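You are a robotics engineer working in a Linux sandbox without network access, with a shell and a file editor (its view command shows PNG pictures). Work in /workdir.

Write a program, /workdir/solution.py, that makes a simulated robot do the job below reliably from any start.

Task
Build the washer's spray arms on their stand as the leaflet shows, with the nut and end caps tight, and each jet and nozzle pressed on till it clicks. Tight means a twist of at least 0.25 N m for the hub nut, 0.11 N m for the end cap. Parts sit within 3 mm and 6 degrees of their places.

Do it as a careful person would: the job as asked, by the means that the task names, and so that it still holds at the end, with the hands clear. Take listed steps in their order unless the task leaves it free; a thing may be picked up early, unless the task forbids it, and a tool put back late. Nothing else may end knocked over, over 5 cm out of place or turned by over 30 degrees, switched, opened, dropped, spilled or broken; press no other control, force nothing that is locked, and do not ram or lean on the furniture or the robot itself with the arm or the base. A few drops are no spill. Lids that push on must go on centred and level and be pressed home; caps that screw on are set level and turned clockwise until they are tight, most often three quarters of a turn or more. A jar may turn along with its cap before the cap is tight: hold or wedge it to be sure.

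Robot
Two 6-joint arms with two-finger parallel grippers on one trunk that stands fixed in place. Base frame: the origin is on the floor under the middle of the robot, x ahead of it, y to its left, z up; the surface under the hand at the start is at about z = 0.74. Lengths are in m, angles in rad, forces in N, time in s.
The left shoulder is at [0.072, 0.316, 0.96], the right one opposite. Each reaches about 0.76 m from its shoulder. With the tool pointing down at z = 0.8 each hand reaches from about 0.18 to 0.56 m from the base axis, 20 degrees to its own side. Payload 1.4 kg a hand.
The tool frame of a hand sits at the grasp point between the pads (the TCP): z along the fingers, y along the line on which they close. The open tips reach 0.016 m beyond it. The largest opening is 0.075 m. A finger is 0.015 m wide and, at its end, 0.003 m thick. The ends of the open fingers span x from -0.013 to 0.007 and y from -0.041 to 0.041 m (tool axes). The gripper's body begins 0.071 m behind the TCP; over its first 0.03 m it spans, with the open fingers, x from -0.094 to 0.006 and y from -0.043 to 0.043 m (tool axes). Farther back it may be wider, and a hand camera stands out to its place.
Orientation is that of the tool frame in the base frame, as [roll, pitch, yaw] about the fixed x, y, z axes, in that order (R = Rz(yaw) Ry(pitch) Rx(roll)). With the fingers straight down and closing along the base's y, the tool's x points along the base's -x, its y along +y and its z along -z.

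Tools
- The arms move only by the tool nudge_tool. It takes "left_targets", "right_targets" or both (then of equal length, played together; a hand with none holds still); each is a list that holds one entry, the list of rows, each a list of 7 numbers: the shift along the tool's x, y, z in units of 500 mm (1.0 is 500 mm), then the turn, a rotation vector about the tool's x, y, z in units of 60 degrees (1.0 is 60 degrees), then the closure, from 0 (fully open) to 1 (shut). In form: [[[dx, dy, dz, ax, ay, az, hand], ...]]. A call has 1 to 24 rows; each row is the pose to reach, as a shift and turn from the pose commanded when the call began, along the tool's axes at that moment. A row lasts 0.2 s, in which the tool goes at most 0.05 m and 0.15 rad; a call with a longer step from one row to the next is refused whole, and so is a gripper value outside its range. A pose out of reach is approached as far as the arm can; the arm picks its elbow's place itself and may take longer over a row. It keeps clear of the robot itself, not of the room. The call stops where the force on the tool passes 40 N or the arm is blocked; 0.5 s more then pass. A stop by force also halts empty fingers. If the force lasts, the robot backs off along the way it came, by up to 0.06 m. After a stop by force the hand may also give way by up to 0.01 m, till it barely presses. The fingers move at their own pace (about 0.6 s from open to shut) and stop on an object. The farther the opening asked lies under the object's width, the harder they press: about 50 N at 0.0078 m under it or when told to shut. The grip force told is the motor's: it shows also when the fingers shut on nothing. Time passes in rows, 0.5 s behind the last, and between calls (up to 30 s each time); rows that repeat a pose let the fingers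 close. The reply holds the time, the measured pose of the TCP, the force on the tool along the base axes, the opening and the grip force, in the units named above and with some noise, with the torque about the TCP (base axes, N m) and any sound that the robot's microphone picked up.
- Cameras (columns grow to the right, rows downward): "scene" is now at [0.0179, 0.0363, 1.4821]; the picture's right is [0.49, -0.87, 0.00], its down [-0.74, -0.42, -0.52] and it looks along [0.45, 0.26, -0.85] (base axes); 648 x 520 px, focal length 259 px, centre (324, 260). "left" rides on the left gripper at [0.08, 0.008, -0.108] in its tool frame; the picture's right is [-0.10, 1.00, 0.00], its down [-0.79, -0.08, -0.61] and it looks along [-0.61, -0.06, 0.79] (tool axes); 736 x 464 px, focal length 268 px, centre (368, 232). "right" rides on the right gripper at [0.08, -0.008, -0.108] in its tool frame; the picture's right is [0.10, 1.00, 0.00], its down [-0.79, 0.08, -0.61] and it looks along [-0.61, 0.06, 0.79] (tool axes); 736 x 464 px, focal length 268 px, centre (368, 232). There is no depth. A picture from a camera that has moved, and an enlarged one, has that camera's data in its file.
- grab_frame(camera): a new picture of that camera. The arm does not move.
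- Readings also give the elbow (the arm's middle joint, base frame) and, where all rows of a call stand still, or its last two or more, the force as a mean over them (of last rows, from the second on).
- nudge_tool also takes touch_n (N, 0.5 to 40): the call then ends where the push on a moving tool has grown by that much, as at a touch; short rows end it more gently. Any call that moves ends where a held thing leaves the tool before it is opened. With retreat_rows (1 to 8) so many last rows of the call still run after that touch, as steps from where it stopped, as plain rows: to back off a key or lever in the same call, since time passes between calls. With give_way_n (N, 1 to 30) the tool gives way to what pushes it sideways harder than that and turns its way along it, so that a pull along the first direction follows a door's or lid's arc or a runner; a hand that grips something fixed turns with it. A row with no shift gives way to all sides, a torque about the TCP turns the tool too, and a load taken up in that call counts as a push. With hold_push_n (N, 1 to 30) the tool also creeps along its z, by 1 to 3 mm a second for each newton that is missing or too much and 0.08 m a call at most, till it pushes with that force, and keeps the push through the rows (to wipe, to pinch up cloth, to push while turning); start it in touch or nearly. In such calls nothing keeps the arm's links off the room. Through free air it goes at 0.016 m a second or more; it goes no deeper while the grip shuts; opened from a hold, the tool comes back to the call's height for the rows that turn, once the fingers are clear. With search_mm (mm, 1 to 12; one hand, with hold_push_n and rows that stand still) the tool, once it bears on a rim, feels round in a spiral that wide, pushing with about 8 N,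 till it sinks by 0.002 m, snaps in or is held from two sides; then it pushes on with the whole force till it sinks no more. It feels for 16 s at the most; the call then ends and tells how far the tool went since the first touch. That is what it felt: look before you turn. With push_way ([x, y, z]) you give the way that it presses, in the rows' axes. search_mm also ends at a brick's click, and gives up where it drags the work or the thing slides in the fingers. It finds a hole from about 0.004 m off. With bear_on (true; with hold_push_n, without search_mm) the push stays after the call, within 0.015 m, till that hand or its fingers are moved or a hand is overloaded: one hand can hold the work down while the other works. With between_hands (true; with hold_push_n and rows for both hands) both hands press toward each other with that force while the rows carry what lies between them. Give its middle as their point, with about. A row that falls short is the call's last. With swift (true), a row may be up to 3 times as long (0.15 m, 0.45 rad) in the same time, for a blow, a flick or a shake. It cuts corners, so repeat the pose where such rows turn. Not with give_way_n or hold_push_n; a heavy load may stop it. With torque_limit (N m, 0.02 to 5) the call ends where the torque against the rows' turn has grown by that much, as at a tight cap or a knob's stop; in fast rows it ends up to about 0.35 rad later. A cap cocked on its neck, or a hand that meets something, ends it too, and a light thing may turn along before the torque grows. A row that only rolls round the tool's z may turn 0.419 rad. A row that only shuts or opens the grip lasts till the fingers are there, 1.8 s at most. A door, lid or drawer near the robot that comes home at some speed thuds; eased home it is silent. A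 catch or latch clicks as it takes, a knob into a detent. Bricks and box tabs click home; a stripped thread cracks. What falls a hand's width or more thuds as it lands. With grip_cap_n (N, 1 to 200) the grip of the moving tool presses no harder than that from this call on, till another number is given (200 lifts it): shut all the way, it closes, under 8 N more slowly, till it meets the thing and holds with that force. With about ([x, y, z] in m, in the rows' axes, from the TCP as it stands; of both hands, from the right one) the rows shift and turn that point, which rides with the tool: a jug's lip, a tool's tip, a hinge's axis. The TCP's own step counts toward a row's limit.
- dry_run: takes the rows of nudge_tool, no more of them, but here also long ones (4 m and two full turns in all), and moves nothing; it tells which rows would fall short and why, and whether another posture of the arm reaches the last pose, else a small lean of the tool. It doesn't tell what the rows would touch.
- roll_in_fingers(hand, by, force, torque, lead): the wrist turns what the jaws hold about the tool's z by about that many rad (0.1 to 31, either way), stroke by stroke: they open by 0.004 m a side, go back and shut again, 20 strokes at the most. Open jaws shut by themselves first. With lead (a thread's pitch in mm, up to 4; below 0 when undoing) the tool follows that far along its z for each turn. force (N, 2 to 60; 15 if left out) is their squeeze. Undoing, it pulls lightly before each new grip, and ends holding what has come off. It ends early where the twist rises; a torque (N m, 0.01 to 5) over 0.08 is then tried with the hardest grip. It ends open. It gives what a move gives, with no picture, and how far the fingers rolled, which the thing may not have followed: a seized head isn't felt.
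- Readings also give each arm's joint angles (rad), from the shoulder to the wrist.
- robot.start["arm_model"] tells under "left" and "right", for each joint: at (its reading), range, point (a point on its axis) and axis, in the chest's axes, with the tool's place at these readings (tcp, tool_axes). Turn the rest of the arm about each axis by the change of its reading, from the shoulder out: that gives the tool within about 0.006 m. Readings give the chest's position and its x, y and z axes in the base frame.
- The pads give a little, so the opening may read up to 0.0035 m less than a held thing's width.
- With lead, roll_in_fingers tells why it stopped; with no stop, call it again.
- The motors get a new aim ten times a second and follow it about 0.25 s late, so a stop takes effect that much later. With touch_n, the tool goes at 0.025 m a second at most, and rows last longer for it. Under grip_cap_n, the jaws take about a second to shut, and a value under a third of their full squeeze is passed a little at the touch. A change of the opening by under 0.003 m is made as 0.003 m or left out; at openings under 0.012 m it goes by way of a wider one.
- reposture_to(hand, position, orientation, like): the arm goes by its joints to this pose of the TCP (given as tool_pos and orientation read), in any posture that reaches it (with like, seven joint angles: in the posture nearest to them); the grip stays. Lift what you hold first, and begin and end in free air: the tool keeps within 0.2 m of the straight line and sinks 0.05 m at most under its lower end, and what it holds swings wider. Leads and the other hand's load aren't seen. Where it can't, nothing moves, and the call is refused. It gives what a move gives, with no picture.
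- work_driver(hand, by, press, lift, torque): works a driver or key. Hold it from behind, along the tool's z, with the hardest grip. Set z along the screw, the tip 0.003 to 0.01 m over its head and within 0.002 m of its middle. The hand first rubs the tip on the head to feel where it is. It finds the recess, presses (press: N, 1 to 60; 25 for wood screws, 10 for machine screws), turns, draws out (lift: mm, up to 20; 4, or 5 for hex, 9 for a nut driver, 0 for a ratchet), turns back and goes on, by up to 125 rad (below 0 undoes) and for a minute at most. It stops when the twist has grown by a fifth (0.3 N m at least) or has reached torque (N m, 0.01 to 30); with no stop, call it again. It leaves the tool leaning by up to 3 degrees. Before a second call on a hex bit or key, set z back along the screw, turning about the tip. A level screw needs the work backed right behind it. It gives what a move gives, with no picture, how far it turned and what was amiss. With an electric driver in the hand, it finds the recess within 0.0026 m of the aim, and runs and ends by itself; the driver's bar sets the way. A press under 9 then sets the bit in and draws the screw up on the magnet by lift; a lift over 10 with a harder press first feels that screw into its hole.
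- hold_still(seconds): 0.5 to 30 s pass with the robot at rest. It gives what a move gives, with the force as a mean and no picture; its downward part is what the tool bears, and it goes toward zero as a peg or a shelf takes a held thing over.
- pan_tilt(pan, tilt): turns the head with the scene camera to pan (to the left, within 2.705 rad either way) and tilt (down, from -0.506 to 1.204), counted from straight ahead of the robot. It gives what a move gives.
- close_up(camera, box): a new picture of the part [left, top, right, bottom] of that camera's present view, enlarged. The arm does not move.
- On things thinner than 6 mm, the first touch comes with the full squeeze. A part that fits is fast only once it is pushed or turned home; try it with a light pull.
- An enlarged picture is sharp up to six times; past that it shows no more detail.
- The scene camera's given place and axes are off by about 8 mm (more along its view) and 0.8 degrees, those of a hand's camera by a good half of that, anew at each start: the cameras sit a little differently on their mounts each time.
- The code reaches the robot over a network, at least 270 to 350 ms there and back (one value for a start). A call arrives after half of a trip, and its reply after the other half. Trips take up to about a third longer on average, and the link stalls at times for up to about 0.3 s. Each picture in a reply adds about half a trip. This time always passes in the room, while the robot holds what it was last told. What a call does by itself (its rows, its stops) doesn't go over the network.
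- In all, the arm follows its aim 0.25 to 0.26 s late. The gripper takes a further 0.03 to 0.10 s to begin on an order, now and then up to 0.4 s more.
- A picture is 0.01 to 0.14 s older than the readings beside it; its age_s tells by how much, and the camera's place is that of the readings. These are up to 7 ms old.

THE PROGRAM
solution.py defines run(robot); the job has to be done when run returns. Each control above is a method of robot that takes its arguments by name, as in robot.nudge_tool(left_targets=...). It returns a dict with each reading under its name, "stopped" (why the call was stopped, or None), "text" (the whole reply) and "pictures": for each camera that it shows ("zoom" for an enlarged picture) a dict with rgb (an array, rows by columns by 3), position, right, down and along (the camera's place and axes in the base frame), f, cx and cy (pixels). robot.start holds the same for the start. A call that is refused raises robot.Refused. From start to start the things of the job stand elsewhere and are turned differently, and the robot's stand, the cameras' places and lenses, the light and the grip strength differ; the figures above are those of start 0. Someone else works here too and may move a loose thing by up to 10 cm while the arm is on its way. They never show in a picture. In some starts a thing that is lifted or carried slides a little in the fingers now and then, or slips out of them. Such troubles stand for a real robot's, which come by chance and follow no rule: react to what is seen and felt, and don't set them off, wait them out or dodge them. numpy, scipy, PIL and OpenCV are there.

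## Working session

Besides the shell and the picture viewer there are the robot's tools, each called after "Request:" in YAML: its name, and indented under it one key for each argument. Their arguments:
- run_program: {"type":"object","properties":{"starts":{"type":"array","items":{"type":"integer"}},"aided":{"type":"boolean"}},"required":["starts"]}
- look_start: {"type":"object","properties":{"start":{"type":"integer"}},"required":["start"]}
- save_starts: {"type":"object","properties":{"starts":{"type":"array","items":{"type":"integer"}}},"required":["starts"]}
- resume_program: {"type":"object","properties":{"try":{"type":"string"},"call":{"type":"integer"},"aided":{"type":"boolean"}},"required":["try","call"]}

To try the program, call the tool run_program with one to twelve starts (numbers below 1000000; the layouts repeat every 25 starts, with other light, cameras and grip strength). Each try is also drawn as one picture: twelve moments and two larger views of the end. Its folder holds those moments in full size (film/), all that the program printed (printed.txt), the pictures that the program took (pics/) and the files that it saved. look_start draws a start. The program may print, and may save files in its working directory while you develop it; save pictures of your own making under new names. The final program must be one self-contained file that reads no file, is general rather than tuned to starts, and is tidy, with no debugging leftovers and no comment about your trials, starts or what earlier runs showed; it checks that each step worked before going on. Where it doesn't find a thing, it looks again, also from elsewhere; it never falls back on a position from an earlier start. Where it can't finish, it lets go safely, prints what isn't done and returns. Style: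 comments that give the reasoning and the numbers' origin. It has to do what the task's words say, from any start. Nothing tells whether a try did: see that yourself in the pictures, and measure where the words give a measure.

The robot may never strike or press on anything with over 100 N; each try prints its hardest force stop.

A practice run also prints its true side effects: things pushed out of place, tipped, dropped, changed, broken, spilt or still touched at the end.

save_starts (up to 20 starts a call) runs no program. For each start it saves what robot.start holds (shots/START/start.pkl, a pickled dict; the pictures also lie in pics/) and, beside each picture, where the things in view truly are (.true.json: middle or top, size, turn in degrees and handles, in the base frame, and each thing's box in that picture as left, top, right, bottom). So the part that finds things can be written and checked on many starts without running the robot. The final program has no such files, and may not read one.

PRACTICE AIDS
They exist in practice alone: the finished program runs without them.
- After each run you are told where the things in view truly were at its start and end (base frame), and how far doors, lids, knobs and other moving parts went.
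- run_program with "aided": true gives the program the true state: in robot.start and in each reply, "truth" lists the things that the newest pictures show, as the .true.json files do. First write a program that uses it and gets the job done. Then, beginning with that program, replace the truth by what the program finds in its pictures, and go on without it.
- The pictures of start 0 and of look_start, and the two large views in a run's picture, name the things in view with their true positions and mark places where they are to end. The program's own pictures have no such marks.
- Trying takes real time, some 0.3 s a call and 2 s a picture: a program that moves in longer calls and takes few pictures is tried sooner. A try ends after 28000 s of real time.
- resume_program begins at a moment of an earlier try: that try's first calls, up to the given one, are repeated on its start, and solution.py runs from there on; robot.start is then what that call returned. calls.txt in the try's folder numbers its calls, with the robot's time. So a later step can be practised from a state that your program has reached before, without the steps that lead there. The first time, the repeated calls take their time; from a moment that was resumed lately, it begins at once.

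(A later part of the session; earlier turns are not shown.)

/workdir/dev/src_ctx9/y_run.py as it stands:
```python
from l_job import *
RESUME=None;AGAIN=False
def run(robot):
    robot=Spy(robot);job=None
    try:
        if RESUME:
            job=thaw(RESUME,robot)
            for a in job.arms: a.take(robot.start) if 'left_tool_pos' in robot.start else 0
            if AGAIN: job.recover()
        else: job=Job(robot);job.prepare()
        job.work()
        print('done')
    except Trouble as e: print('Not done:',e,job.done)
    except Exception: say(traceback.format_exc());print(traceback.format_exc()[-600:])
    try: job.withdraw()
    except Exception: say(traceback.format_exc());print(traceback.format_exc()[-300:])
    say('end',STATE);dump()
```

```bash
cd /workdir/src; ls -la; wc -l [a-p]_*.py harness.py y_run.py; cat d_arm.py
```

```text
total 504
drwxr-xr-x 2 agent agent  4096 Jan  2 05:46 .
drwxr-xr-x 9 agent agent  4096 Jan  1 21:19 ..
-rw-r--r-- 1 agent agent  2664 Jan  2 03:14 a_geo.py
-rw-r--r-- 1 agent agent 13628 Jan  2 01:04 b_vis.py
-rwxr-xr-x 1 agent agent   133 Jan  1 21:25 build.sh
-rw-r--r-- 1 agent agent  5507 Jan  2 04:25 c_parts.py
-rw-r--r-- 1 agent agent 19025 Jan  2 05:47 d_arm.py
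-rw-r--r-- 1 agent agent  1559 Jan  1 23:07 dbg.py
-rw-r--r-- 1 agent agent 11396 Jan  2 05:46 e_plan.py
-rw-r--r-- 1 agent agent   273 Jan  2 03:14 ed.py
-rwxr-xr-x 1 agent agent   218 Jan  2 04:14 f.sh
-rw-r--r-- 1 agent agent  4422 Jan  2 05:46 f_cal.py
-rw-r--r-- 1 agent agent  1070 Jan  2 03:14 fake.py
-rw-r--r-- 1 agent agent  4320 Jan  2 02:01 g_find.py
-rw-r--r-- 1 agent agent 13767 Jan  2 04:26 h_bench.py
-rw-r--r-- 1 agent agent  4221 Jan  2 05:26 harness.py
-rw-r--r-- 1 agent agent 14095 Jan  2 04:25 i_hands.py
-rw-r--r-- 1 agent agent 12702 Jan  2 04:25 j_mount.py
-rw-r--r-- 1 agent agent 14145 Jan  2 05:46 k_survey.py
-rw-r--r-- 1 agent agent  7121 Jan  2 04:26 l_job.py
-rw-r--r-- 1 agent agent   715 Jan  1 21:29 lay.py
-rw-r--r-- 1 agent agent   635 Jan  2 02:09 lint.py
-rw-r--r-- 1 agent agent   465 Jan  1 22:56 m.py
-rwxr-xr-x 1 agent agent    67 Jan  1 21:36 mk.sh
-rwxr-xr-x 1 agent agent   132 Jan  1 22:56 o.sh
-rw-r--r-- 1 agent agent   136 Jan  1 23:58 r1.py
-rw-r--r-- 1 agent agent   661 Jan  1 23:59 r2.py
-rw-r--r-- 1 agent agent   309 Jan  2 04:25 r3.py
-rw-r--r-- 1 agent agent  1691 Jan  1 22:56 replay.py
-rwxr-xr-x 1 agent agent   268 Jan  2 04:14 s.sh
-rw-r--r-- 1 agent agent  3199 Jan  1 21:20 shp.py
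-rw-r--r-- 1 agent agent  4383 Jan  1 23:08 shp2.py
-rw-r--r-- 1 agent agent   156 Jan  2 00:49 sv.py
-rw-r--r-- 1 agent agent   989 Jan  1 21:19 t1.py
-rw-r--r-- 1 agent agent   393 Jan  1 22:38 t10.py
-rw-r--r-- 1 agent agent   391 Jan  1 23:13 t11.py
-rw-r--r-- 1 agent agent   647 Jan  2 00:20 t12.py
-rw-r--r-- 1 agent agent  1477 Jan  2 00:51 t13.py
-rw-r--r-- 1 agent agent   874 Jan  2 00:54 t14.py
-rw-r--r-- 1 agent agent   493 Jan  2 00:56 t15.py
-rw-r--r-- 1 agent agent   848 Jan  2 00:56 t16.py
-rw-r--r-- 1 agent agent   459 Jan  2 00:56 t17.py
-rw-r--r-- 1 agent agent  1024 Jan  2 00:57 t18.py
-rw-r--r-- 1 agent agent   512 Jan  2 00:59 t19.py
-rw-r--r-- 1 agent agent   507 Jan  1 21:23 t2.py
-rw-r--r-- 1 agent agent  1554 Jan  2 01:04 t20.py
-rw-r--r-- 1 agent agent   991 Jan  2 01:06 t21.py
-rw-r--r-- 1 agent agent   725 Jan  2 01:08 t22.py
-rw-r--r-- 1 agent agent   748 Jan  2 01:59 t23.py
-rw-r--r-- 1 agent agent   783 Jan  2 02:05 t24.py
-rw-r--r-- 1 agent agent   959 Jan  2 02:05 t25.py
-rw-r--r-- 1 agent agent   651 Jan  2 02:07 t26.py
-rw-r--r-- 1 agent agent  1091 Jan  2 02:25 t27.py
-rw-r--r-- 1 agent agent   933 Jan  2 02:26 t28.py
-rw-r--r-- 1 agent agent  1224 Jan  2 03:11 t29.py
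-rw-r--r-- 1 agent agent   583 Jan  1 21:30 t3.py
-rw-r--r-- 1 agent agent  1725 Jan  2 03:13 t30.py
-rw-r--r-- 1 agent agent  1199 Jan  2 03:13 t31.py
-rw-r--r-- 1 agent agent   502 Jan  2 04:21 t32.py
-rw-r--r-- 1 agent agent  1722 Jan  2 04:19 t33.py
-rw-r--r-- 1 agent agent  2015 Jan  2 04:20 t34.py
-rw-r--r-- 1 agent agent  2984 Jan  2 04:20 t35.py
-rw-r--r-- 1 agent agent   810 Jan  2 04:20 t36.py
-rw-r--r-- 1 agent agent   819 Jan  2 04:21 t37.py
-rw-r--r-- 1 agent agent   777 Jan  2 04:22 t38.py
-rw-r--r-- 1 agent agent   281 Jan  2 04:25 t39.py
-rw-r--r-- 1 agent agent   535 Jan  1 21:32 t4.py
-rw-r--r-- 1 agent agent  1093 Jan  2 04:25 t40.py
-rw-r--r-- 1 agent agent   984 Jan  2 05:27 t41.py
-rw-r--r-- 1 agent agent   781 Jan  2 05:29 t42.py
-rw-r--r-- 1 agent agent  1645 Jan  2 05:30 t43.py
-rw-r--r-- 1 agent agent   890 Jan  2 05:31 t44.py
-rw-r--r-- 1 agent agent  1788 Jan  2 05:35 t45.py
-rw-r--r-- 1 agent agent  1691 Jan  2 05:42 t46.py
-rw-r--r-- 1 agent agent  1032 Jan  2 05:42 t47.py
-rw-r--r-- 1 agent agent   637 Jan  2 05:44 t48.py
-rw-r--r-- 1 agent agent   582 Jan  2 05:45 t49.py
-rw-r--r-- 1 agent agent  1045 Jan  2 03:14 t5.py
-rw-r--r-- 1 agent agent  1132 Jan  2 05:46 t50.py
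-rw-r--r-- 1 agent agent   329 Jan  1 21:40 t6.py
-rw-r--r-- 1 agent agent  1018 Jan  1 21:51 t7.py
-rw-r--r-- 1 agent agent  1063 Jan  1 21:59 t8.py
-rw-r--r-- 1 agent agent   478 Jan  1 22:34 t9.py
-rw-r--r-- 1 agent agent   425 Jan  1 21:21 w.txt
-rw-r--r-- 1 agent agent  1297 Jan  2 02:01 w1.txt
-rw-r--r-- 1 agent agent  1445 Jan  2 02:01 w2.txt
-rw-r--r-- 1 agent agent  1300 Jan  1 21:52 x_truth.py
-rw-r--r-- 1 agent agent  3868 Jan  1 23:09 y_e10.py
-rw-r--r-- 1 agent agent  3470 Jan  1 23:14 y_e11.py
-rw-r--r-- 1 agent agent  3899 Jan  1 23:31 y_e12.py
-rw-r--r-- 1 agent agent  3903 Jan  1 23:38 y_e13.py
-rw-r--r-- 1 agent agent  3675 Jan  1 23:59 y_e14.py
-rw-r--r-- 1 agent agent  1683 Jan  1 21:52 y_e7.py
-rw-r--r-- 1 agent agent  1744 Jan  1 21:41 y_e8.py
-rw-r--r-- 1 agent agent  1450 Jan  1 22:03 y_e9.py
-rw-r--r-- 1 agent agent   913 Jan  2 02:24 y_p1.py
-rw-r--r-- 1 agent agent   646 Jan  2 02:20 y_run.py
-rw-r--r-- 1 agent agent  1261 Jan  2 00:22 y_s1.py
-rw-r--r-- 1 agent agent  2129 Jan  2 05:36 z_exp.py
    80 a_geo.py
   278 b_vis.py
    89 c_parts.py
   364 d_arm.py
   218 e_plan.py
    75 f_cal.py
    91 g_find.py
   260 h_bench.py
   274 i_hands.py
   239 j_mount.py
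   272 k_survey.py
   164 l_job.py
    66 harness.py
    17 y_run.py
  2487 total
from c_parts import *
# ---------------------------------------------------------------- the arms
# Link lengths and ranges are those of robot.start["arm_model"]. Angles are kept in one
# convention for both arms: yaw, shoulder, elbow, wrist pitch, wrist yaw, roll.

SIDES = {'left': 1, 'right': -1}
UPPER_ARM, FOREARM, KINK = 0.264, np.hypot(0.245, 0.06), np.arctan2(0.06, 0.245)
LOWEST = np.array([-2.583, -1.536, 0.035, -1.536, -1.536, -2.059])
HIGHEST = np.array([3.019, 2.059, 3.054, 1.536, 1.536, 2.059])


def shoulder(side):
    return np.array([0.06, 0.3 * side, 0.96])


def forward(side, q):
    """The tool's pose by the drawing, with a point on each joint's axis and these axes."""
    R, p, points, axes = np.eye(3), shoulder(side), [], []
    for link, axis, angle in (((0, 0, 0), 2, q[0]), ((0.02, 0, 0), 1, q[1]),
                              ((0, 0, UPPER_ARM), 1, q[2] - np.pi / 2), ((0.245, 0, 0.06), 1, q[3]),
                              ((0.074, 0, 0), 2, -q[4]), ((0, 0, 0), 0, q[5])):
        p = p + R @ link
        points.append(p)
        axes.append(R[:, axis])
        R = R @ turn(axis, angle)
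    axes[4] = -axes[4]
    return pose(R @ ry(np.pi / 2), p + R @ [0.1663, 0, -0.044]), np.array(points), np.array(axes)


def inverse(side, T):
    """Joint angles for a pose or a stack of poses; NaN where the arm is too short."""
    R = T[..., :3, :3]
    wrist = T[..., :3, 3] - 0.1663 * R[..., 2] - 0.044 * R[..., 0] - shoulder(side)
    yaw = heading_of(wrist)
    M = rz(-yaw) @ R @ ry(-np.pi / 2)
    swing, pitch = -np.arcsin(np.clip(M[..., 1, 0], -1, 1)), np.arctan2(-M[..., 2, 0], M[..., 0, 0])
    N = rz(swing) @ ry(-pitch) @ M
    r, z = norm(wrist[..., :2]) - 0.02 - 0.074 * np.cos(pitch), wrist[..., 2] + 0.074 * np.sin(pitch)
    cos = (r * r + z * z - UPPER_ARM ** 2 - FOREARM ** 2) / (2 * UPPER_ARM * FOREARM)
    bend = np.where(np.abs(cos) <= 1, np.arccos(np.clip(cos, -1, 1)), np.nan)
    lean = np.arctan2(r, z) - np.arctan2(FOREARM * np.sin(bend), UPPER_ARM + FOREARM * np.cos(bend))
    return np.stack([yaw, lean, bend + KINK, pitch - lean - bend - KINK + np.pi / 2, swing,
                     np.arctan2(N[..., 2, 1], N[..., 1, 1])], -1)


def leeway(side, q):
    """The angle left to the nearest stop. An elbow that is nearly straight has little reach left
    for its angle, so there 40 mm of reach count as 1 rad."""
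    u = q * [-side, 1, 1, 1, 1, 1]
    left = np.minimum(np.minimum(u - LOWEST, HIGHEST - u).min(-1), 1.6 * (q[..., 2] - KINK) ** 2)
    return np.nan_to_num(left, nan=-1.)


def jacobian(side, q, point):
    _, points, axes = forward(side, q)
    return np.vstack([np.cross(axes, point - points).T, axes.T])


def weight_torques(side, q):
    """Rough torques of the links' own weight; the joints sag and rub in proportion."""
    T, P, axes = forward(side, q)
    torque = np.zeros(6)
    for middle, kg, n in (((P[1] + P[2]) / 2, 1.5, 2), ((P[2] + P[3]) / 2, 1., 3), (P[4], 0.6, 4),
                          (apply(T, [-0.04, 0, -0.1]), 0.8, 6)):
        torque[:n] += np.sum(axes[:n] * np.cross(middle - P[:n], -9.81 * kg * UP), 1)
    return torque


def pointing(heading, tilt=0.):
    """The tool's axes with the fingers `tilt` out from straight down toward `heading`.
    They close across the heading, and the camera is on the side they come from."""
    return rz(heading) @ ry(-np.asarray(tilt)) @ np.diag([-1., 1, -1])


# A finger from its tip to its root: z, its span in x, its thickness (mm, tool axes).
FINGER = ((16, -7, 7, 3), (-20, -40, 7.5, 9), (-62, -100, 8, 22))
TIP = np.array([0, 0, 0.016])
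OPEN = 0.075


def finger_shapes(width, margin=1.5):
    return [Solid(np.array([[x, side * (width / MM / 2 + y), z + margin] for z, back, front, thick in FINGER
                            for x in (back - margin, front + margin) for y in (-margin / 3, thick + margin)]) * MM)
            for side in (1, -1)]


class Arm:
    """One arm. `q` holds the motors' readings, `T` the tool's true pose as calibrated."""

    # What parts the readings from the truth, and the spread expected of each: joint offsets,
    # the camera's mount, the arm's place in the head camera's world, sag per N m, and backlash.
    OFFSET, MOUNT, BASE, SAG, BACKLASH = (slice(6 * i, 6 * i + 6) for i in range(5))
    SPREAD = np.r_[.03, .012, .012, [.045] * 3, .005, .004, .006, [.006] * 3, [.01] * 3, .008, .008, .014,
                   1e-5, .0006, .0006, [.004] * 3, [.001] * 6]
    USUAL = np.r_[np.zeros(18), np.array([0, .04, .02, .2, .15, 0, .12, .04, .04, .06, .16, .09]) * DEG]
    MOST_MADE_UP = 0.15     # rad; see `believe`
    # A moving joint trails its command by about this much, because of its friction, and
    # comes to rest at random within about SCATTER of that.
    TRAIL = np.array([.45, .7, 1.05, 1.35, .95, .7]) * DEG
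    TRAIL_PER_NM = np.array([0, .09, 0, 0, 0, 0]) * DEG
    STIFFNESS = np.array([80, 80, 80, 20, 10, 10])      # N m a rad, from force and lag under load
    SCATTER = np.array([.12, .35, .3, .4, .2, .2]) * DEG

    def __init__(self, robot, hand):
        self.robot, self.hand, self.side = robot, hand, SIDES[hand]
        self.believe(self.USUAL)
        self.friction = np.array([[1, 1.12, 1.15, 1, 1, 1], [1, 0.87, 0.82, 1, 1, 1]])     # backward, forward
        self.q, self.play = inverse(self.side, self.reading(robot.start)), np.zeros(6)
        self.mount = inv(self.reading(robot.start)) @ camera_pose(robot.start['pictures'][hand])
        self.whole = robot.start['pictures'][hand]
        self.closure, self.held, self.parked, self.other, self.clicks = 0., None, False, None, 0
        self.twisted = False        # whether the last stop came from a torque limit
        self.take(robot.start)
        self.restate()

    def reading(self, reply):
        R = Rotation.from_euler('xyz', reply[self.hand + '_orientation']).as_matrix()
        return pose(R, reply[self.hand + '_tool_pos'])

    def note_pose(self, T):
        q = inverse(self.side, T)
        if not np.isnan(q).any():
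            # Each gear lies on the side of its backlash that it was last driven to.
            self.q, self.play = q, np.clip(self.play + (q - self.q) / (0.15 * DEG), -1, 1)

    def take(self, reply):
        self.reply, self.width = reply, reply[self.hand + '_grip_width']
        self.clicks += 'snap' in reply['text'] or 'click' in reply['text']
        self.note_pose(self.reading(reply))
        return reply

    def call(self, name, **arguments):
        return self.take(getattr(self.robot, name)(**arguments))

    # -- readings and truth

    def believe(self, errors):
        """Takes these errors as the arm's. The hand cameras show that the tip's error is taken out
        again by one rigid motion, which suits the space before the shoulder. The joints make that
        motion up, but by a limited angle, so it fades where the elbow is nearly straight."""
        self.errors, centre = errors, pose(p=shoulder(self.side))
        self.base = moved(centre, errors[self.BASE]) @ inv(centre)
        self.made_up = np.eye(4)
        postures = [np.array([yaw, lean, bend, np.pi - lean - bend, 0, 0])
                    for yaw in (-0.4, 0.4) for lean, bend in ((0.3, 2.), (0.3, 1.55), (0.85, 1.3))]
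        read, true = (np.array([forward(self.side, q + k * self.twist(q, 0))[0][:3, 3] for q in postures]) for k in (0, 1))
        R = Rotation.align_vectors(read - read.mean(0), true - true.mean(0))[0].as_matrix()
        self.made_up = pose(R, read.mean(0) - R @ true.mean(0))

    def limited(self, change):
        return change / np.maximum(1, np.abs(change).max(-1, keepdims=True) / self.MOST_MADE_UP)

    def twist(self, q, play):
        """How far the joints truly are from these readings."""
        e, T = self.errors, forward(self.side, q)[0]
        J = jacobian(self.side, q, T[:3, 3])
        change = J.T @ np.linalg.solve(J @ J.T + 1e-4 * np.eye(6), diff(self.made_up @ T, T))
        return e[self.OFFSET] + e[self.SAG] * weight_torques(self.side, q) - e[self.BACKLASH] * play + self.limited(change)

    @property
    def lens(self):
        return moved(self.mount, self.errors[self.MOUNT])

    def true_pose(self, q, play):
        return self.base @ forward(self.side, q + self.twist(q, play))[0]

    @property
    def T(self):
        return self.true_pose(self.q, self.play)

    def levers(self, point):
        """The Jacobian at a point that is given in the tool's axes."""
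        q = self.q + self.twist(self.q, self.play)
        return jacobian(self.side, q, apply(forward(self.side, q)[0], point))

    def roughly(self, T):
        """Motor angles for a stack of true poses, leaving out sag and backlash."""
        true, plain = (inverse(self.side, inv(B) @ T) for B in (self.base, self.base @ self.made_up))
        change = np.where(np.isnan(plain[..., 2:3]), [0, -0.5, 1, -0.5, 0, 0], true - plain)
        return true - self.limited(change) - self.errors[self.OFFSET]

    def angles(self, T):
        true, q = inverse(self.side, inv(self.base) @ T), self.roughly(T)
        if leeway(self.side, q) < 0.02:
            raise Trouble('out of reach')
        for _ in range(4):
            q = true - self.twist(q, np.clip(self.play + (q - self.q) / (0.3 * DEG), -1, 1))
        return q

    # -- moving

    def restate(self, q=None):
        """Rows count from the last command, which no reply tells; this sets it anew."""
        self.aim = self.q if q is None else q
        self.command = forward(self.side, self.aim)[0]
        self.call('reposture_to', hand=self.hand, position=self.command[:3, 3].tolist(),
                  orientation=Rotation.from_matrix(self.command[:3, :3]).as_euler('xyz').tolist(),
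                  like=list(self.reply[self.hand + '_joint angles']))

    def relax(self):
        """Takes back a command that lies beyond what the hand touches."""
        here = forward(self.side, self.q)[0]
        self.rows(steps(self.command, here, 0.015, 0.1) + [here])

    def rows(self, poses, **options):
        """Plays commanded poses. Gives whether they all ran."""
        for i in range(0, len(poses), 24):
            offsets = [diff(inv(self.command) @ P, np.eye(4)) for P in poses[i:i + 24]]
            table = [[*(d[:3] / 0.5).tolist(), *(d[3:] / (60 * DEG)).tolist(), self.closure] for d in offsets]
            reply = self.call('nudge_tool', **{self.hand + '_targets': [table]}, **options)
            self.command = poses[i:i + 24][-1]
            self.aim = inverse(self.side, self.command)
            if reply['stopped'] or 'out of reach' in reply['text']:
                self.twisted = 'torque' in (reply['stopped'] or '')
                self.restate()
                return False
        return True

    def trail(self, q, way):
        friction = np.where(way > 0, self.friction[1], self.friction[0])
        return friction * (self.TRAIL + self.TRAIL_PER_NM * np.abs(weight_torques(self.side, q)))

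    def droop(self, q):
        """How much the joints give under the held part's weight."""
        if self.held is None or not self.held.kind.kg:
            return 0
        return jacobian(self.side, q, forward(self.side, q)[0][:3, 3])[2] * 9.81 * self.held.kind.kg / self.STIFFNESS

    def follow(self, path, rest=2, **stop):
        """Leads the motors through these angles. Each command runs ahead of a moving joint by
        as much as friction holds it back; on a short way, by as much as it does already. A joint
        that is to stand still is slackened, or it would slip while the others move."""
        start, lag = self.q, self.aim - self.q - self.droop(self.q)
        lead = np.clip(lag, -0.35 * self.trail(start, -1), 0.35 * self.trail(start, 1))
        at, reversed_at, poses = start, start, [self.command]
        for q in path:
            moves, way = np.abs(q - at) > 0.12 * DEG, np.sign(q - at)
            trail = self.trail(q, way)
            taut = (np.abs(q - start) < 3.5 * DEG) & (way * lag > 0.7 * trail)
            reversed_at = np.where(moves & (way * lead < 0), at, reversed_at)
            lead, at = np.where(moves, np.where(taut, lag, way * trail), lead), np.where(moves, q, at)
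            aim = at + lead + self.droop(q)
            aim[2] = max(aim[2], KINK + 2 * DEG)
            poses += steps(poses[-1], forward(self.side, aim)[0], 0.049, 0.147)
        if not self.rows(poses[1:] + poses[-1:] * rest, **stop):
            if stop and self.twisted:
                return False
            raise Trouble('the %s arm was stopped on its way' % self.hand)
        TRAILS.append((self.side, start, at, lead, self.q, len(poses), path[-3:], self.held and self.held.kind.name))  #DBG
        # Friction differs from arm to arm; each long move tells a little more of it.
        felt = np.clip(np.sign(lead) * (at + lead - self.q) / self.trail(at, lead), 0.5, 1.5)
        self.friction *= np.where((np.abs(at - reversed_at) > 3 * DEG) & [lead < 0, lead > 0], felt, 1) ** 0.08
        return True

    def strain(self, goal):
        """A short move under load: the command stays as far ahead as the load has made it."""
        command = forward(self.side, self.angles(goal) + self.aim - self.q)[0]
        if not self.rows(steps(self.command, command, 0.012, 0.06) + [command]):
            raise Trouble('the %s arm was stopped under its load' % self.hand)

    def sweep(self, start, end):
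        """Angles evenly from start to end, as far apart as one row can go."""
        for n in itertools.count(1):
            path = np.linspace(start, end, n + 1)
            P = np.array([forward(self.side, q)[0] for q in path])
            E = inv(P[:-1]) @ P[1:]
            if norm(E[:, :3, 3]).max() < 0.046 and norm(rotvec(E[:, :3, :3])).max() < 0.138:
                return list(path[1:])

    def line(self, *goals, step=0.015, rest=2):
        """Straight from pose to pose."""
        poses = [self.T]
        for goal in goals:
            poses += steps(poses[-1], goal, step, 5 * step)
        self.follow([self.angles(P) for P in poses[1:]], rest)

    def dip(self, goal, point, tries=2):
        """Takes a point of the tool to its height in `goal` by the shoulder alone: however that
        joint sticks and slips, the point keeps to one arc. Gives how much too high it ends."""
        for again in range(tries):
            high = (apply(self.T, point) - apply(goal, point))[2]
            if (high if again else abs(high)) < 1.2 * MM:
                break
            change = np.eye(6)[1] * high / -self.levers(point)[2, 1]
            self.follow(self.q + change * np.linspace(0, 1, 2 + int(abs(high) / 0.003))[1:, None])
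            say('      dip', round(high / MM, 1), '->', mmdeg(apply(self.T, point) - apply(goal, point)), self.reply[self.hand + '_force'])  #DBG
        return (apply(self.T, point) - apply(goal, point))[2]

    def settle(self, goal, point, within, free_spin=False, tries=4):
        """Brings a point of the tool on to the arc along which `dip` takes it to its place in
        `goal`. A joint that starts to move jumps and stops a little at random, so only the
        fewest and finest that will do are used. A lean of 1 degree counts like 0.35 mm; a round
        part may spin almost freely."""
        weight = np.r_[1, 1, 0, np.array([0.35, 0.35, 0.15 if free_spin else 0.6]) * MM / DEG]
        for left in range(tries, -1, -1):
            T, J = self.T, self.levers(point)
            along_arc = weight[:, None] * (np.eye(6) - np.outer(J[:, 1] / J[2, 1], np.eye(6)[2]))
            miss = along_arc @ np.r_[apply(goal, point) - apply(T, point), diff(goal, T)[3:] * (1, 1, not free_spin)]
            J, best, change = along_arc @ J, 0.8 * norm(miss) ** 2, None
            for used in map(np.array, itertools.product((False, True), repeat=6)):
                if used.any() and not used[1]:
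                    d = np.zeros(6)
                    d[used] = np.linalg.lstsq(J[:, used], miss, rcond=0.01)[0]
                    d = np.sign(d) * np.maximum(np.abs(d), 1.1 * self.SCATTER)
                    cost = norm(J @ d - miss) ** 2 + np.sum((J * (self.SCATTER + 0.05 * np.abs(d)))[:, used] ** 2)
                    if cost < best:
                        best, change = cost, d
            if norm(miss) < within or change is None or not left:
                say('      settled', mmdeg(miss / np.where(weight, weight, 1)), 'high', mmdeg(apply(T, point) - apply(goal, point))[2])  #DBG
                return
            slack = self.errors[self.BACKLASH] * (np.sign(change) - self.play) * (change != 0)
            self.follow([self.q + change + slack])
            say('      settle', mmdeg(miss / np.where(weight, weight, 1)), (change / DEG).round(2))  #DBG

    def poise(self, goal, point, within, free_spin=False, least=0.001):
        """Settles at least so high over the goal, and near enough to dip."""
        high = lambda: (apply(self.T, point) - apply(goal, point))[2]
        for _ in range(2):
            if not least + 0.001 < high() < 0.012:
                self.dip(shift(goal, 0.006 * UP), point, 1)
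            self.settle(goal, point, within, free_spin)
            if least < high() < 0.016:
                break

    def bear(self, newtons, point):
        """Presses straight down at this point. The joints are springs, so each is commanded ahead
        by its share of the force's torque, and by its friction."""
        torque = -newtons * self.levers(point)[2]
        ahead = torque / self.STIFFNESS
        rub = np.sign(ahead) * np.minimum(2 * np.abs(ahead), self.trail(self.q, ahead))
        command = forward(self.side, self.q + ahead + rub)[0]
        return self.rows(steps(self.command, command, 0.008, 0.05) + [command] * 2)

    def jaws(self, width, **options):
        self.closure = float(np.clip(1 - width / OPEN, 0, 1))
        self.rows([self.command], **options)

    # -- seeing

    def look(self, X=None, span=None, hiders=()):
        """A picture, enlarged so that it is `span` high at the point X."""
        box = None
        if X is not None:
            c = apply(inv(self.T @ self.lens), X)
            f, centre = self.whole['f'], (self.whole['cx'], self.whole['cy'])
            box = zoom_box(self.whole, c[:2] / c[2] * f + centre, span / c[2] * f)
        picture = snapshot(self.robot, self.hand, box)
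        self.note_pose(camera_pose(picture) @ inv(self.mount))
        return View.of(picture, self.T @ self.lens, [(finger_shapes(self.width), self.T), *hiders])


def zoom_box(whole, middle, height):
    """A box of the whole picture's proportions; enlarging past six times brings nothing."""
    size = np.array(np.shape(whole['rgb'])[1::-1])
    half = size / 2 * np.clip(height / size[1], 1 / 5.8, 1)
    middle = np.clip(middle, half, size - half)
    return [int(round(b)) for b in (*(middle - half), *(middle + half))]


def snapshot(robot, camera, box=None):
    if box is None:
        return robot.grab_frame(camera=camera)['pictures'][camera]
    return robot.close_up(camera=camera, box=box)['pictures']['zoom']
```

```bash
cd /workdir/src; cat e_plan.py f_cal.py; cat z_exp.py
```

```text
from d_arm import *
# ---------------------------------------------------------------- room for the hand

CELL, CORNER, CELLS = 0.002, np.array([-0.3, -1.0]), (700, 1100)
FRONT = 0.165       # of the robot's own body, which overhangs the table up to z = 0.885
TRUNK = ([block(-35, 0, 200, 470, 145)], pose(p=TABLE * UP))


def cells(X):
    return (np.asarray(X)[..., :2] - CORNER) / CELL


class Relief:
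    """The height of everything on the table, as a map. All of it stands on the table, so a
    hand that is clear somewhere can also get there from straight above."""

    MARGINS = (0.002, 0.006, 0.012, 0.024)

    def __init__(self, fixed, things):
        self.heights = fixed.copy()
        for shape, T in things:
            for piece in shape:
                if isinstance(piece, Solid):
                    X = apply(T, piece.points)
                    corners = cv2.convexHull(np.rint(cells(X)[:, ::-1]).astype(np.int32))
                    u, v, w, h = cv2.boundingRect(corners)
                    window = self.heights[max(v, 0):v + h, max(u, 0):u + w]
                    layer = cv2.fillConvexPoly(np.zeros_like(window), corners - [max(u, 0), max(v, 0)],
                                               float(X[:, 2].max())) if window.size else 0
                    np.maximum(window, layer, out=window)
        self.widened = {None: self.heights}

    def height(self, X, margin=None):
        """The highest thing within MARGINS[margin] of each point."""
        if margin not in self.widened:
            size = 2 * round(self.MARGINS[margin] / CELL) + 1
            self.widened[margin] = cv2.dilate(self.heights, cv2.getStructuringElement(cv2.MORPH_ELLIPSE, (size, size)))
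        i, j = np.moveaxis(np.clip(np.rint(cells(X)).astype(int), 0, np.array(CELLS) - 1), -1, 0)
        return self.widened[margin][i, j]

    def gap(self, X, margin):
        """The least height of each row of points over it."""
        return (X[..., 2] - self.height(X, margin)).min(-1)


def finger_points(shut, wide):
    """Points on the fingers' edges while they go from wide to shut: near the tips, and above."""
    points = []
    for z in (16, 11, 5, -2, -10, -20, -31, -42, -52, -62):
        back, front, thick = (np.interp(-z, [-f[0] for f in FINGER], [f[k] for f in FINGER]) for k in (1, 2, 3))
        points += [(x, side * y, z) for x in (back, front) + ((0,) if z == 16 else ()) for side in (1, -1)
                   for y in (shut / MM / 2 + 2, wide / MM / 2 + thick)]
    points = np.array(points) * MM
    return points[points[:, 2] > 0], points[points[:, 2] < 0]


# The palm, the camera on its bar, and the wrist motors, in the tool's axes.
BODY = np.array([(x, y, -68) for x in (-95, -70, -45, -22, 0) for y in (-42, -21, 0, 21, 42)]
                + [(x, y, z) for x, z in ((101, -127), (83, -107), (73, -125)) for y in (-22, 0, 22)]
                + [(x, 0, -120) for x in (15, 35, 55)]
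                + [(-44 + 62 * np.cos(a), 62 * np.sin(a), z) for z in (-160, -200)
                   for a in np.arange(12) * np.pi / 6]) * MM


def forearm_points(side, q):
    """Points along the underside of the arm, from the elbow to the wrist."""
    lean, slope = q[..., 1, None], (q[..., 1] + q[..., 2] - KINK)[..., None]
    along = np.linspace(0, FOREARM, 8)
    r = 0.02 + UPPER_ARM * np.sin(lean) + along * np.sin(slope)
    z = UPPER_ARM * np.cos(lean) + along * np.cos(slope) - 0.06
    return np.stack([r * np.cos(q[..., :1]), r * np.sin(q[..., :1]), z], -1) + shoulder(side)


def cramped(side, q, hand):
    """Whether points of the hand come within 0.085 m of the axis of the arm's own pedestal or upper
    arm (the robot refuses from about 0.065 m on), or hand or forearm near the other arm or the neck."""
    X = (hand - shoulder(side)) @ rz(q[..., 0])
    pedestal = norm(X[..., :2]) ** 2 + np.maximum(X[..., 2], 0) ** 2
    X = (X - [0.02, 0, 0]) @ ry(q[..., 1])
    upper_arm = norm(X[..., :2]) ** 2 + (X[..., 2] - np.clip(X[..., 2], 0, UPPER_ARM)) ** 2
    X = np.concatenate([hand, forearm_points(side, q)], -2)[..., :2]
    others = (norm(X - shoulder(-side)[:2]) < 0.16) | (norm(X) < 0.13)
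    return (np.minimum(pedestal, upper_arm).min(-1) < 0.085 ** 2) | others.any(-1)


def effort(arm, T, relief, shut, wide, upright=True):
    """How awkward each of these poses is for the arm: infinite if out of reach or blocked,
    else growing as the joints near their stops or the hand nears something."""
    q = arm.roughly(T)
    room = leeway(arm.side, q)
    cost = np.full(len(T), np.inf)
    k = room > 0.1
    T, q, room = T[k], q[k], room[k]
    tips, fingers = (apply(T, points) for points in finger_points(shut, wide))
    body = np.concatenate([apply(T, BODY), forearm_points(arm.side, q)], 1)
    # The tips may brush what the part stands on; the rest has to stay above everything.
    blocked = (relief.gap(tips, 0) < -2.2 * MM) | (relief.gap(fingers, 0) < 2 * MM) | (relief.gap(body, 2) < 2 * MM)
    blocked |= cramped(arm.side, q, body[:, :len(BODY)])
    near = (1.0 * (relief.gap(tips, 1) < -2.2 * MM) + 1.0 * (relief.gap(fingers, 1) < 4 * MM)
            + 0.3 * (relief.gap(fingers, 2) < 4 * MM) + 0.7 * (relief.gap(body, 3) < 10 * MM))
    cost[k] = np.where(blocked, np.inf, 0.2 / room + near + 3 * upright * T[:, 2, 1] ** 2)
    return cost


def in_sight(relief, eyes, X):
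    """Whether nothing stands between each eye and the point X."""
    rays = unit(eyes - X)[:, None] * np.arange(0.03, 0.13, 0.004)[:, None]
    return relief.gap(X + rays, 1) > 0


def raised(arm, T, by):
    """The pose that much higher, drawn in toward the shoulder as far as the reach demands."""
    inward = unit((shoulder(arm.side) - T[:3, 3]) * [1, 1, 0])
    options = shift(T, by * (UP + np.linspace(0, 1, 11)[:, None] * inward))
    room = leeway(arm.side, arm.roughly(options))
    enough = room >= min(0.15, leeway(arm.side, arm.roughly(T)), room.max()) - 1e-9
    return options[np.argmax(enough)]


def within_reach(arm, T, give):
    """A pose at the very end of the reach, drawn in by at most `give` if it is beyond."""
    options = shift(T, np.arange(0, give, MM)[:, None] * unit((shoulder(arm.side) - T[:3, 3]) * [1, 1, 0]))
    inside = leeway(arm.side, arm.roughly(options)) > 0.06
    if not inside.any():
        raise OutOfReach('the place is beyond the reach of the %s arm' % arm.hand)
    return options[np.argmax(inside)]


def travel(arm, goal, relief, rest=2):
    """Up, across by the joints, and down; as low as is safe, so that a part that slips out
    does not fall far."""
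    hand = np.vstack(finger_points(arm.width, arm.width) + (BODY,))
    load = np.zeros((0, 3)) if arm.held is None else apply(arm.held.grip, arm.held.kind.skin)
    start, lifts, ways = arm.T, (0, 0.02, 0.04, 0.07, 0.1, 0.14, 0.19), []
    for up, down in sorted(itertools.product(lifts, lifts), key=sum):
        a, b = raised(arm, start, up), raised(arm, goal, down)
        ends = arm.roughly(np.array([a, b]))
        if leeway(arm.side, ends).min() < 0.02:
            continue
        way = np.linspace(*ends, 6 + int(np.abs(ends[1] - ends[0]).max() / 0.03))
        T = np.array([arm.true_pose(q, 0) for q in way])
        X = np.concatenate([apply(T, np.vstack([hand, load])), forearm_points(arm.side, way)], 1)
        if relief.gap(X[2:-2], 0).min() > 0.004 and not cramped(arm.side, way, apply(T, BODY))[2:-2].any():
            # The full margin cannot be had where the way begins or ends beside something tall.
            close = sum(np.sum(X[..., 2] - relief.height(X, margin) < 0.012) * weight for margin, weight in ((3, 1), (2, 5)))
            ways.append((close, up, down, a, b))
            if not close:
                break
    if not ways:
        raise Trouble('no free way for the %s arm' % arm.hand)
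    close, up, down, a, b = min(ways, key=lambda way: way[0])
    if close: say('   narrow way', close, up, down)  #DBG
    rise = [arm.angles(P) for P in steps(start, a, 0.03, 0.1)] if up else [arm.q]
    sink = [arm.angles(P) for P in [b] + (steps(b, goal, 0.025, 0.1) if down else [])]
    # The arm runs a quarter second late, so it waits a row at each corner.
    corner = lambda q, lift: [q] * (2 if lift else 1)
    arm.follow(rise + corner(rise[-1], up) + arm.sweep(rise[-1], sink[0]) + corner(sink[0], down) + sink[1:], rest)


# ---------------------------------------------------------------- grips

TILTS = np.arange(-180, 180, 5) * DEG


def grip_pose(kind, tilt):
    """The tool in the part's frame, `tilt` off its axis. The pads are to cover as much of that
    axis as they can while the corners of the tips, 7 mm to each side, keep off whatever the
    part may stand or lie on."""
    sin, cos = np.sin(tilt), np.cos(tilt)
    height = kind.bite + 7 * MM * abs(sin)
    height = kind.height / 2 if abs(cos) < 0.2 else height if cos > 0 else kind.height - height
    deep = np.sign(sin) * min(6.5 * MM * abs(sin) ** 1.5, kind.radius - 1.5 * MM - 7 * MM * abs(cos))
    R = pointing(0, tilt)
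    return pose(R, [deep, 0, height] - R @ TIP)


def opening(kind, roomy):
    return min(kind.width + (0.018 if roomy else 0.009), OPEN)


def spin_level(T):
    """A round part turned about its axis so that its y is level."""
    z = T[:3, 2]
    y = unit(np.cross(UP, z)) if norm(z[:2]) > 1e-3 else np.array([0., 1, 0])
    return pose(np.c_[np.cross(y, z), y, z], T[:3, 3])


def stances(arm, kind, T, relief, extra=None):
    """For each tilt of the grip: the least effort of holding the part where it is at T, the
    tool's pose for it, and whether the fingers may open wide there."""
    turns = np.arange(0, 360, 15) * DEG if kind.round else np.array([0, np.pi])
    grips = np.array([grip_pose(kind, tilt) for tilt in TILTS])
    P = (spin_level(T) if kind.round else T) @ pose(rz(turns))[None] @ grips[:, None]
    cost = np.full((2,) + P.shape[:2], np.inf)
    k = (P[..., 2, 2] < -np.cos(66 * DEG)) & (np.abs(P[..., 2, 1]) < (0.5 if kind.round else 0.8))
    k &= (np.abs(TILTS) <= kind.most_tilt + 1e-6)[:, None]
    if k.any():
        more = 0 if extra is None else extra(arm, P[k])
        for roomy in (0, 1):
            cost[roomy][k] = effort(arm, P[k], relief, kind.width, opening(kind, roomy)) + more + 0.6 * (1 - roomy)
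    spin, rows = cost.min(0).argmin(1), np.arange(len(TILTS))
    return cost.min(0)[rows, spin], P[rows, spin], cost[:, rows, spin].argmin(0)


def viewpoints(arm, X, relief, distance=0.2):
    """Poses from which the hand's camera sees X past the fingertips, the best first."""
    toward = heading_of(X - shoulder(arm.side))
    heading, tilt, far = (a.ravel() for a in np.meshgrid(np.arange(-90, 91, 15) * DEG, np.arange(-15, 50, 10) * DEG,
                                                         distance * np.array([1, 1.2, 1.5, 2])))
    R = pointing(toward + heading, tilt)
    sight = R @ arm.lens[:3, :3] @ unit(np.array([0, -0.36, 1]))
    T = pose(R, X - sight * far[:, None] - R @ arm.lens[:3, 3])
    cost = effort(arm, T, relief, OPEN, OPEN) + 3 * far / distance + 3 * sight[:, 2] + 0.2 * np.abs(heading)
    cost += 3 * np.maximum(0, 0.35 - angle_between(sight, -UP))      # a slant shows which end is up
    low = relief.gap(apply(T, np.vstack(finger_points(OPEN, OPEN) + (BODY,))), 3) < 0.025
    cost[low | ~in_sight(relief, apply(T, [arm.lens[:3, 3]])[:, 0], X)] = np.inf
    return [T[i] for i in np.argsort(cost) if np.isfinite(cost[i])]

from e_plan import *
# ---------------------------------------------------------------- calibration

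def sight_stand(view, T, reach, swing):
    """The stand's pose in this view, if it is within `reach` and the angle `swing` of T, and the
    weight matrix of that pose; None if it is not seen well."""
    plate, grain = STAND.shape[:1], 2 * MM if reach > 0.02 else MM
    search = Search(view.patch(T[:3, 3], 0.14 + reach, grain), BLUE)
    turns = np.arange(-(swing // (3 * DEG)), swing / (3 * DEG)) * 3 * DEG
    tries = [search.best(plate, moved(T, np.r_[view.T[:3, 2] * d, UP * a]), reach)
             for a in turns for d in ((-0.02, 0, 0.02) if reach > 0.04 else (0,))]
    T0 = T  #DBG
    T = expected = max(tries, key=lambda t: t[0])[1]
    prior = stiffness(np.eye(3), 0.02, 0.06)
    T = refine([view], plate, T, expected, prior, grain * np.array([6, 4, 2.5, 1.5]), BLUE)[0]
    T, share, H = refine([view], STAND.shape, T, expected, prior, [0.003, 0.002, 0.0015], count=400)
    say('   stand', mmdeg(diff(T, T0)), round(share, 2))  #DBG
    return (T, H) if share > 0.65 else None


def fit_errors(arm, sightings):
    """Finds the arm's errors under which all its sightings of the stand agree (Gauss-Newton, with
    outliers weighed down)."""
    def misses(errors):
        arm.believe(errors)
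        return np.array([W @ diff(stand, arm.true_pose(q, play) @ arm.lens @ seen) for q, play, stand, seen, W in sightings])

    x = (arm.errors - arm.USUAL) / arm.SPREAD
    for tolerance in (1e4, 100, 30, 30):
        miss, *nudged = (misses(arm.USUAL + (x + dx) * arm.SPREAD) for dx in np.vstack([0 * x, 0.01 * np.eye(len(x))]))
        weight = np.repeat(1 / (1 + norm(miss) ** 2 / tolerance), 6)
        J = (nudged - miss).reshape(len(x), -1) / 0.01
        x -= np.linalg.solve(J * weight @ J.T + np.eye(len(x)), J * weight @ miss.ravel() + x)
    say('   misses', norm(misses(arm.USUAL + x * arm.SPREAD)).round(1))  #DBG
    arm.believe(arm.USUAL + x * arm.SPREAD)


def calibration_postures(arm, X, relief, count, dice):
    """Postures as unlike each other as can be, from which the camera has X clear of the fingers."""
    n, draw = 20000, dice.uniform
    toward, reach = heading_of(X - shoulder(arm.side)) + draw(-0.9, 0.9, n), draw(0.2, 0.62, n)
    place = shoulder(arm.side) + np.c_[reach * np.cos(toward), reach * np.sin(toward), draw(-0.04, 0.04, n)]
    T = pose(pointing(toward + draw(-0.5, 0.5, n), draw(-20, 50, n) * DEG) @ rz(draw(-100, 100, n) * DEG), place)
    c = (inv(T @ arm.lens) @ np.r_[X, 1])[:, :3]
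    near = max(0.42, norm(X - shoulder(arm.side)) - 0.2)
    T = T[(c[:, 2] > 0.15) & (norm(c) < near) & (np.abs(c[:, 0] / c[:, 2]) < 0.7) & (np.abs(c[:, 1] / c[:, 2] + 0.42) < 0.16)]
    q = arm.roughly(T)
    high = relief.gap(apply(T, np.vstack(finger_points(OPEN, OPEN) + (BODY,))), 3) > 0.04
    q = q[high & (leeway(arm.side, q) > 0.25) & ~cramped(arm.side, np.nan_to_num(q), apply(T, BODY))]
    if len(q) < count:
        raise Trouble('the %s hand cannot get a view of the stand' % arm.hand)
    chosen = [q[norm(q - q.mean(0)).argmin()]]
    while len(chosen) < count:
        chosen.append(q[norm(q[:, None] - chosen).min(1).argmax()])
    tour = [chosen.pop(0)]
    while chosen:
        tour.append(chosen.pop(int(norm(np.array(chosen) - tour[-1]).argmin())))
    return tour


def calibrate(arm, stand, relief, dice):
    """The readings are some degrees off. Pictures of the stand from unlike postures tell how."""
    for q in calibration_postures(arm, stand[:3, 3], relief, 10, dice):
        travel(arm, arm.true_pose(q, 0), relief, rest=3)
        view = arm.look(stand[:3, 3] + 0.03 * UP, 0.45 if len(arm.sightings) < 3 else 0.26)
        seen = sight_stand(view, stand, *((0.07, 10 * DEG) if len(arm.sightings) < 5 else (0.02, DEG)))
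        if seen:
            # Beyond the picture's own error, a posture repeats to about 0.4 mm and 0.1 degrees.
            spread = np.linalg.inv(seen[1]) + np.diag([0.4 * MM] * 3 + [0.1 * DEG] * 3) ** 2
            arm.sightings.append((arm.q, arm.play, stand, inv(view.T) @ seen[0], np.linalg.inv(np.linalg.cholesky(spread))))
            fit_errors(arm)
    say('calibrated', arm.hand, (arm.errors[:6] / DEG).round(1), mmdeg(arm.errors[6:12]), mmdeg(arm.errors[12:18]), (arm.errors[18:] / DEG).round(2))  #DBG
    if len(arm.sightings) < 5:
        raise Trouble('the %s hand did not find the stand' % arm.hand)

from l_job import *
def postures(arm,X,relief,dice):
    n, draw = 60000, dice.uniform
    toward, reach = heading_of(X - shoulder(arm.side)) + draw(-1.0, 1.0, n), draw(0.2, 0.74, n)
    place = shoulder(arm.side) + np.c_[reach * np.cos(toward), reach * np.sin(toward), draw(-0.1, 0.04, n)]
    T = pose(pointing(toward + draw(-0.5, 0.5, n), draw(-20, 62, n) * DEG) @ rz(draw(-100, 100, n) * DEG), place)
    c = (inv(T @ arm.lens) @ np.r_[X, 1])[:, :3]
    T = T[(c[:, 2] > 0.14) & (norm(c) < 0.45) & (np.abs(c[:, 0] / c[:, 2]) < 0.8) & (np.abs(c[:, 1] / c[:, 2] + 0.42) < 0.2)]
    q = arm.roughly(T)
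    high = relief.gap(apply(T, np.vstack(finger_points(OPEN, OPEN) + (BODY,))), 3) > 0.05
    q = q[high & (leeway(arm.side, q) > 0.07) & ~cramped(arm.side, np.nan_to_num(q), apply(T, BODY))]
    out=[]
    for Q,count in ((q[q[:,2]<55*DEG],36),(q[q[:,2]>=55*DEG],20)):
        w=np.array([2,1,3 if count==36 else 1,1,1,.5]);chosen=[Q[0]]
        while len(chosen)<count: chosen.append(Q[norm((Q[:,None]-chosen)*w).min(1).argmax()])
        out+=chosen
    tour=[out.pop(0)]
    while out: tour.append(out.pop(int(norm(np.array(out)-tour[-1]).argmin())))
    return tour
def run(robot):
    robot=Spy(robot);job=Job(robot);rec=[]
    try:
        job.look_round();bench=job.bench;arm=job.arms[1]
        job.persist(job.calibrate,arm,tries=3);checkpoint(job,'cal');stand=bench.stand.T
        wake(arm,bench);relief=bench.relief()
        for q in postures(arm,stand[:3,3],relief,job.dice):
            try: travel(arm,arm.true_pose(q,0),relief,rest=3)
            except (Trouble,robot.Refused) as e: say('skip',e);continue
            view=arm.look(stand[:3,3]+0.03*UP,0.3)
            seen=sight_stand(view,stand,0.035,4*DEG)
            if seen:
                spread = np.linalg.inv(seen[1]) + np.diag([0.4 * MM] * 3 + [0.1 * DEG] * 3) ** 2
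                rec.append((arm.q, arm.play, stand, inv(view.T) @ seen[0], np.linalg.inv(np.linalg.cholesky(spread))))
        pickle.dump(rec,open('rec.pkl','wb'));print(len(rec))
    except Exception: say(traceback.format_exc());print(traceback.format_exc()[-600:])
    dump()
```

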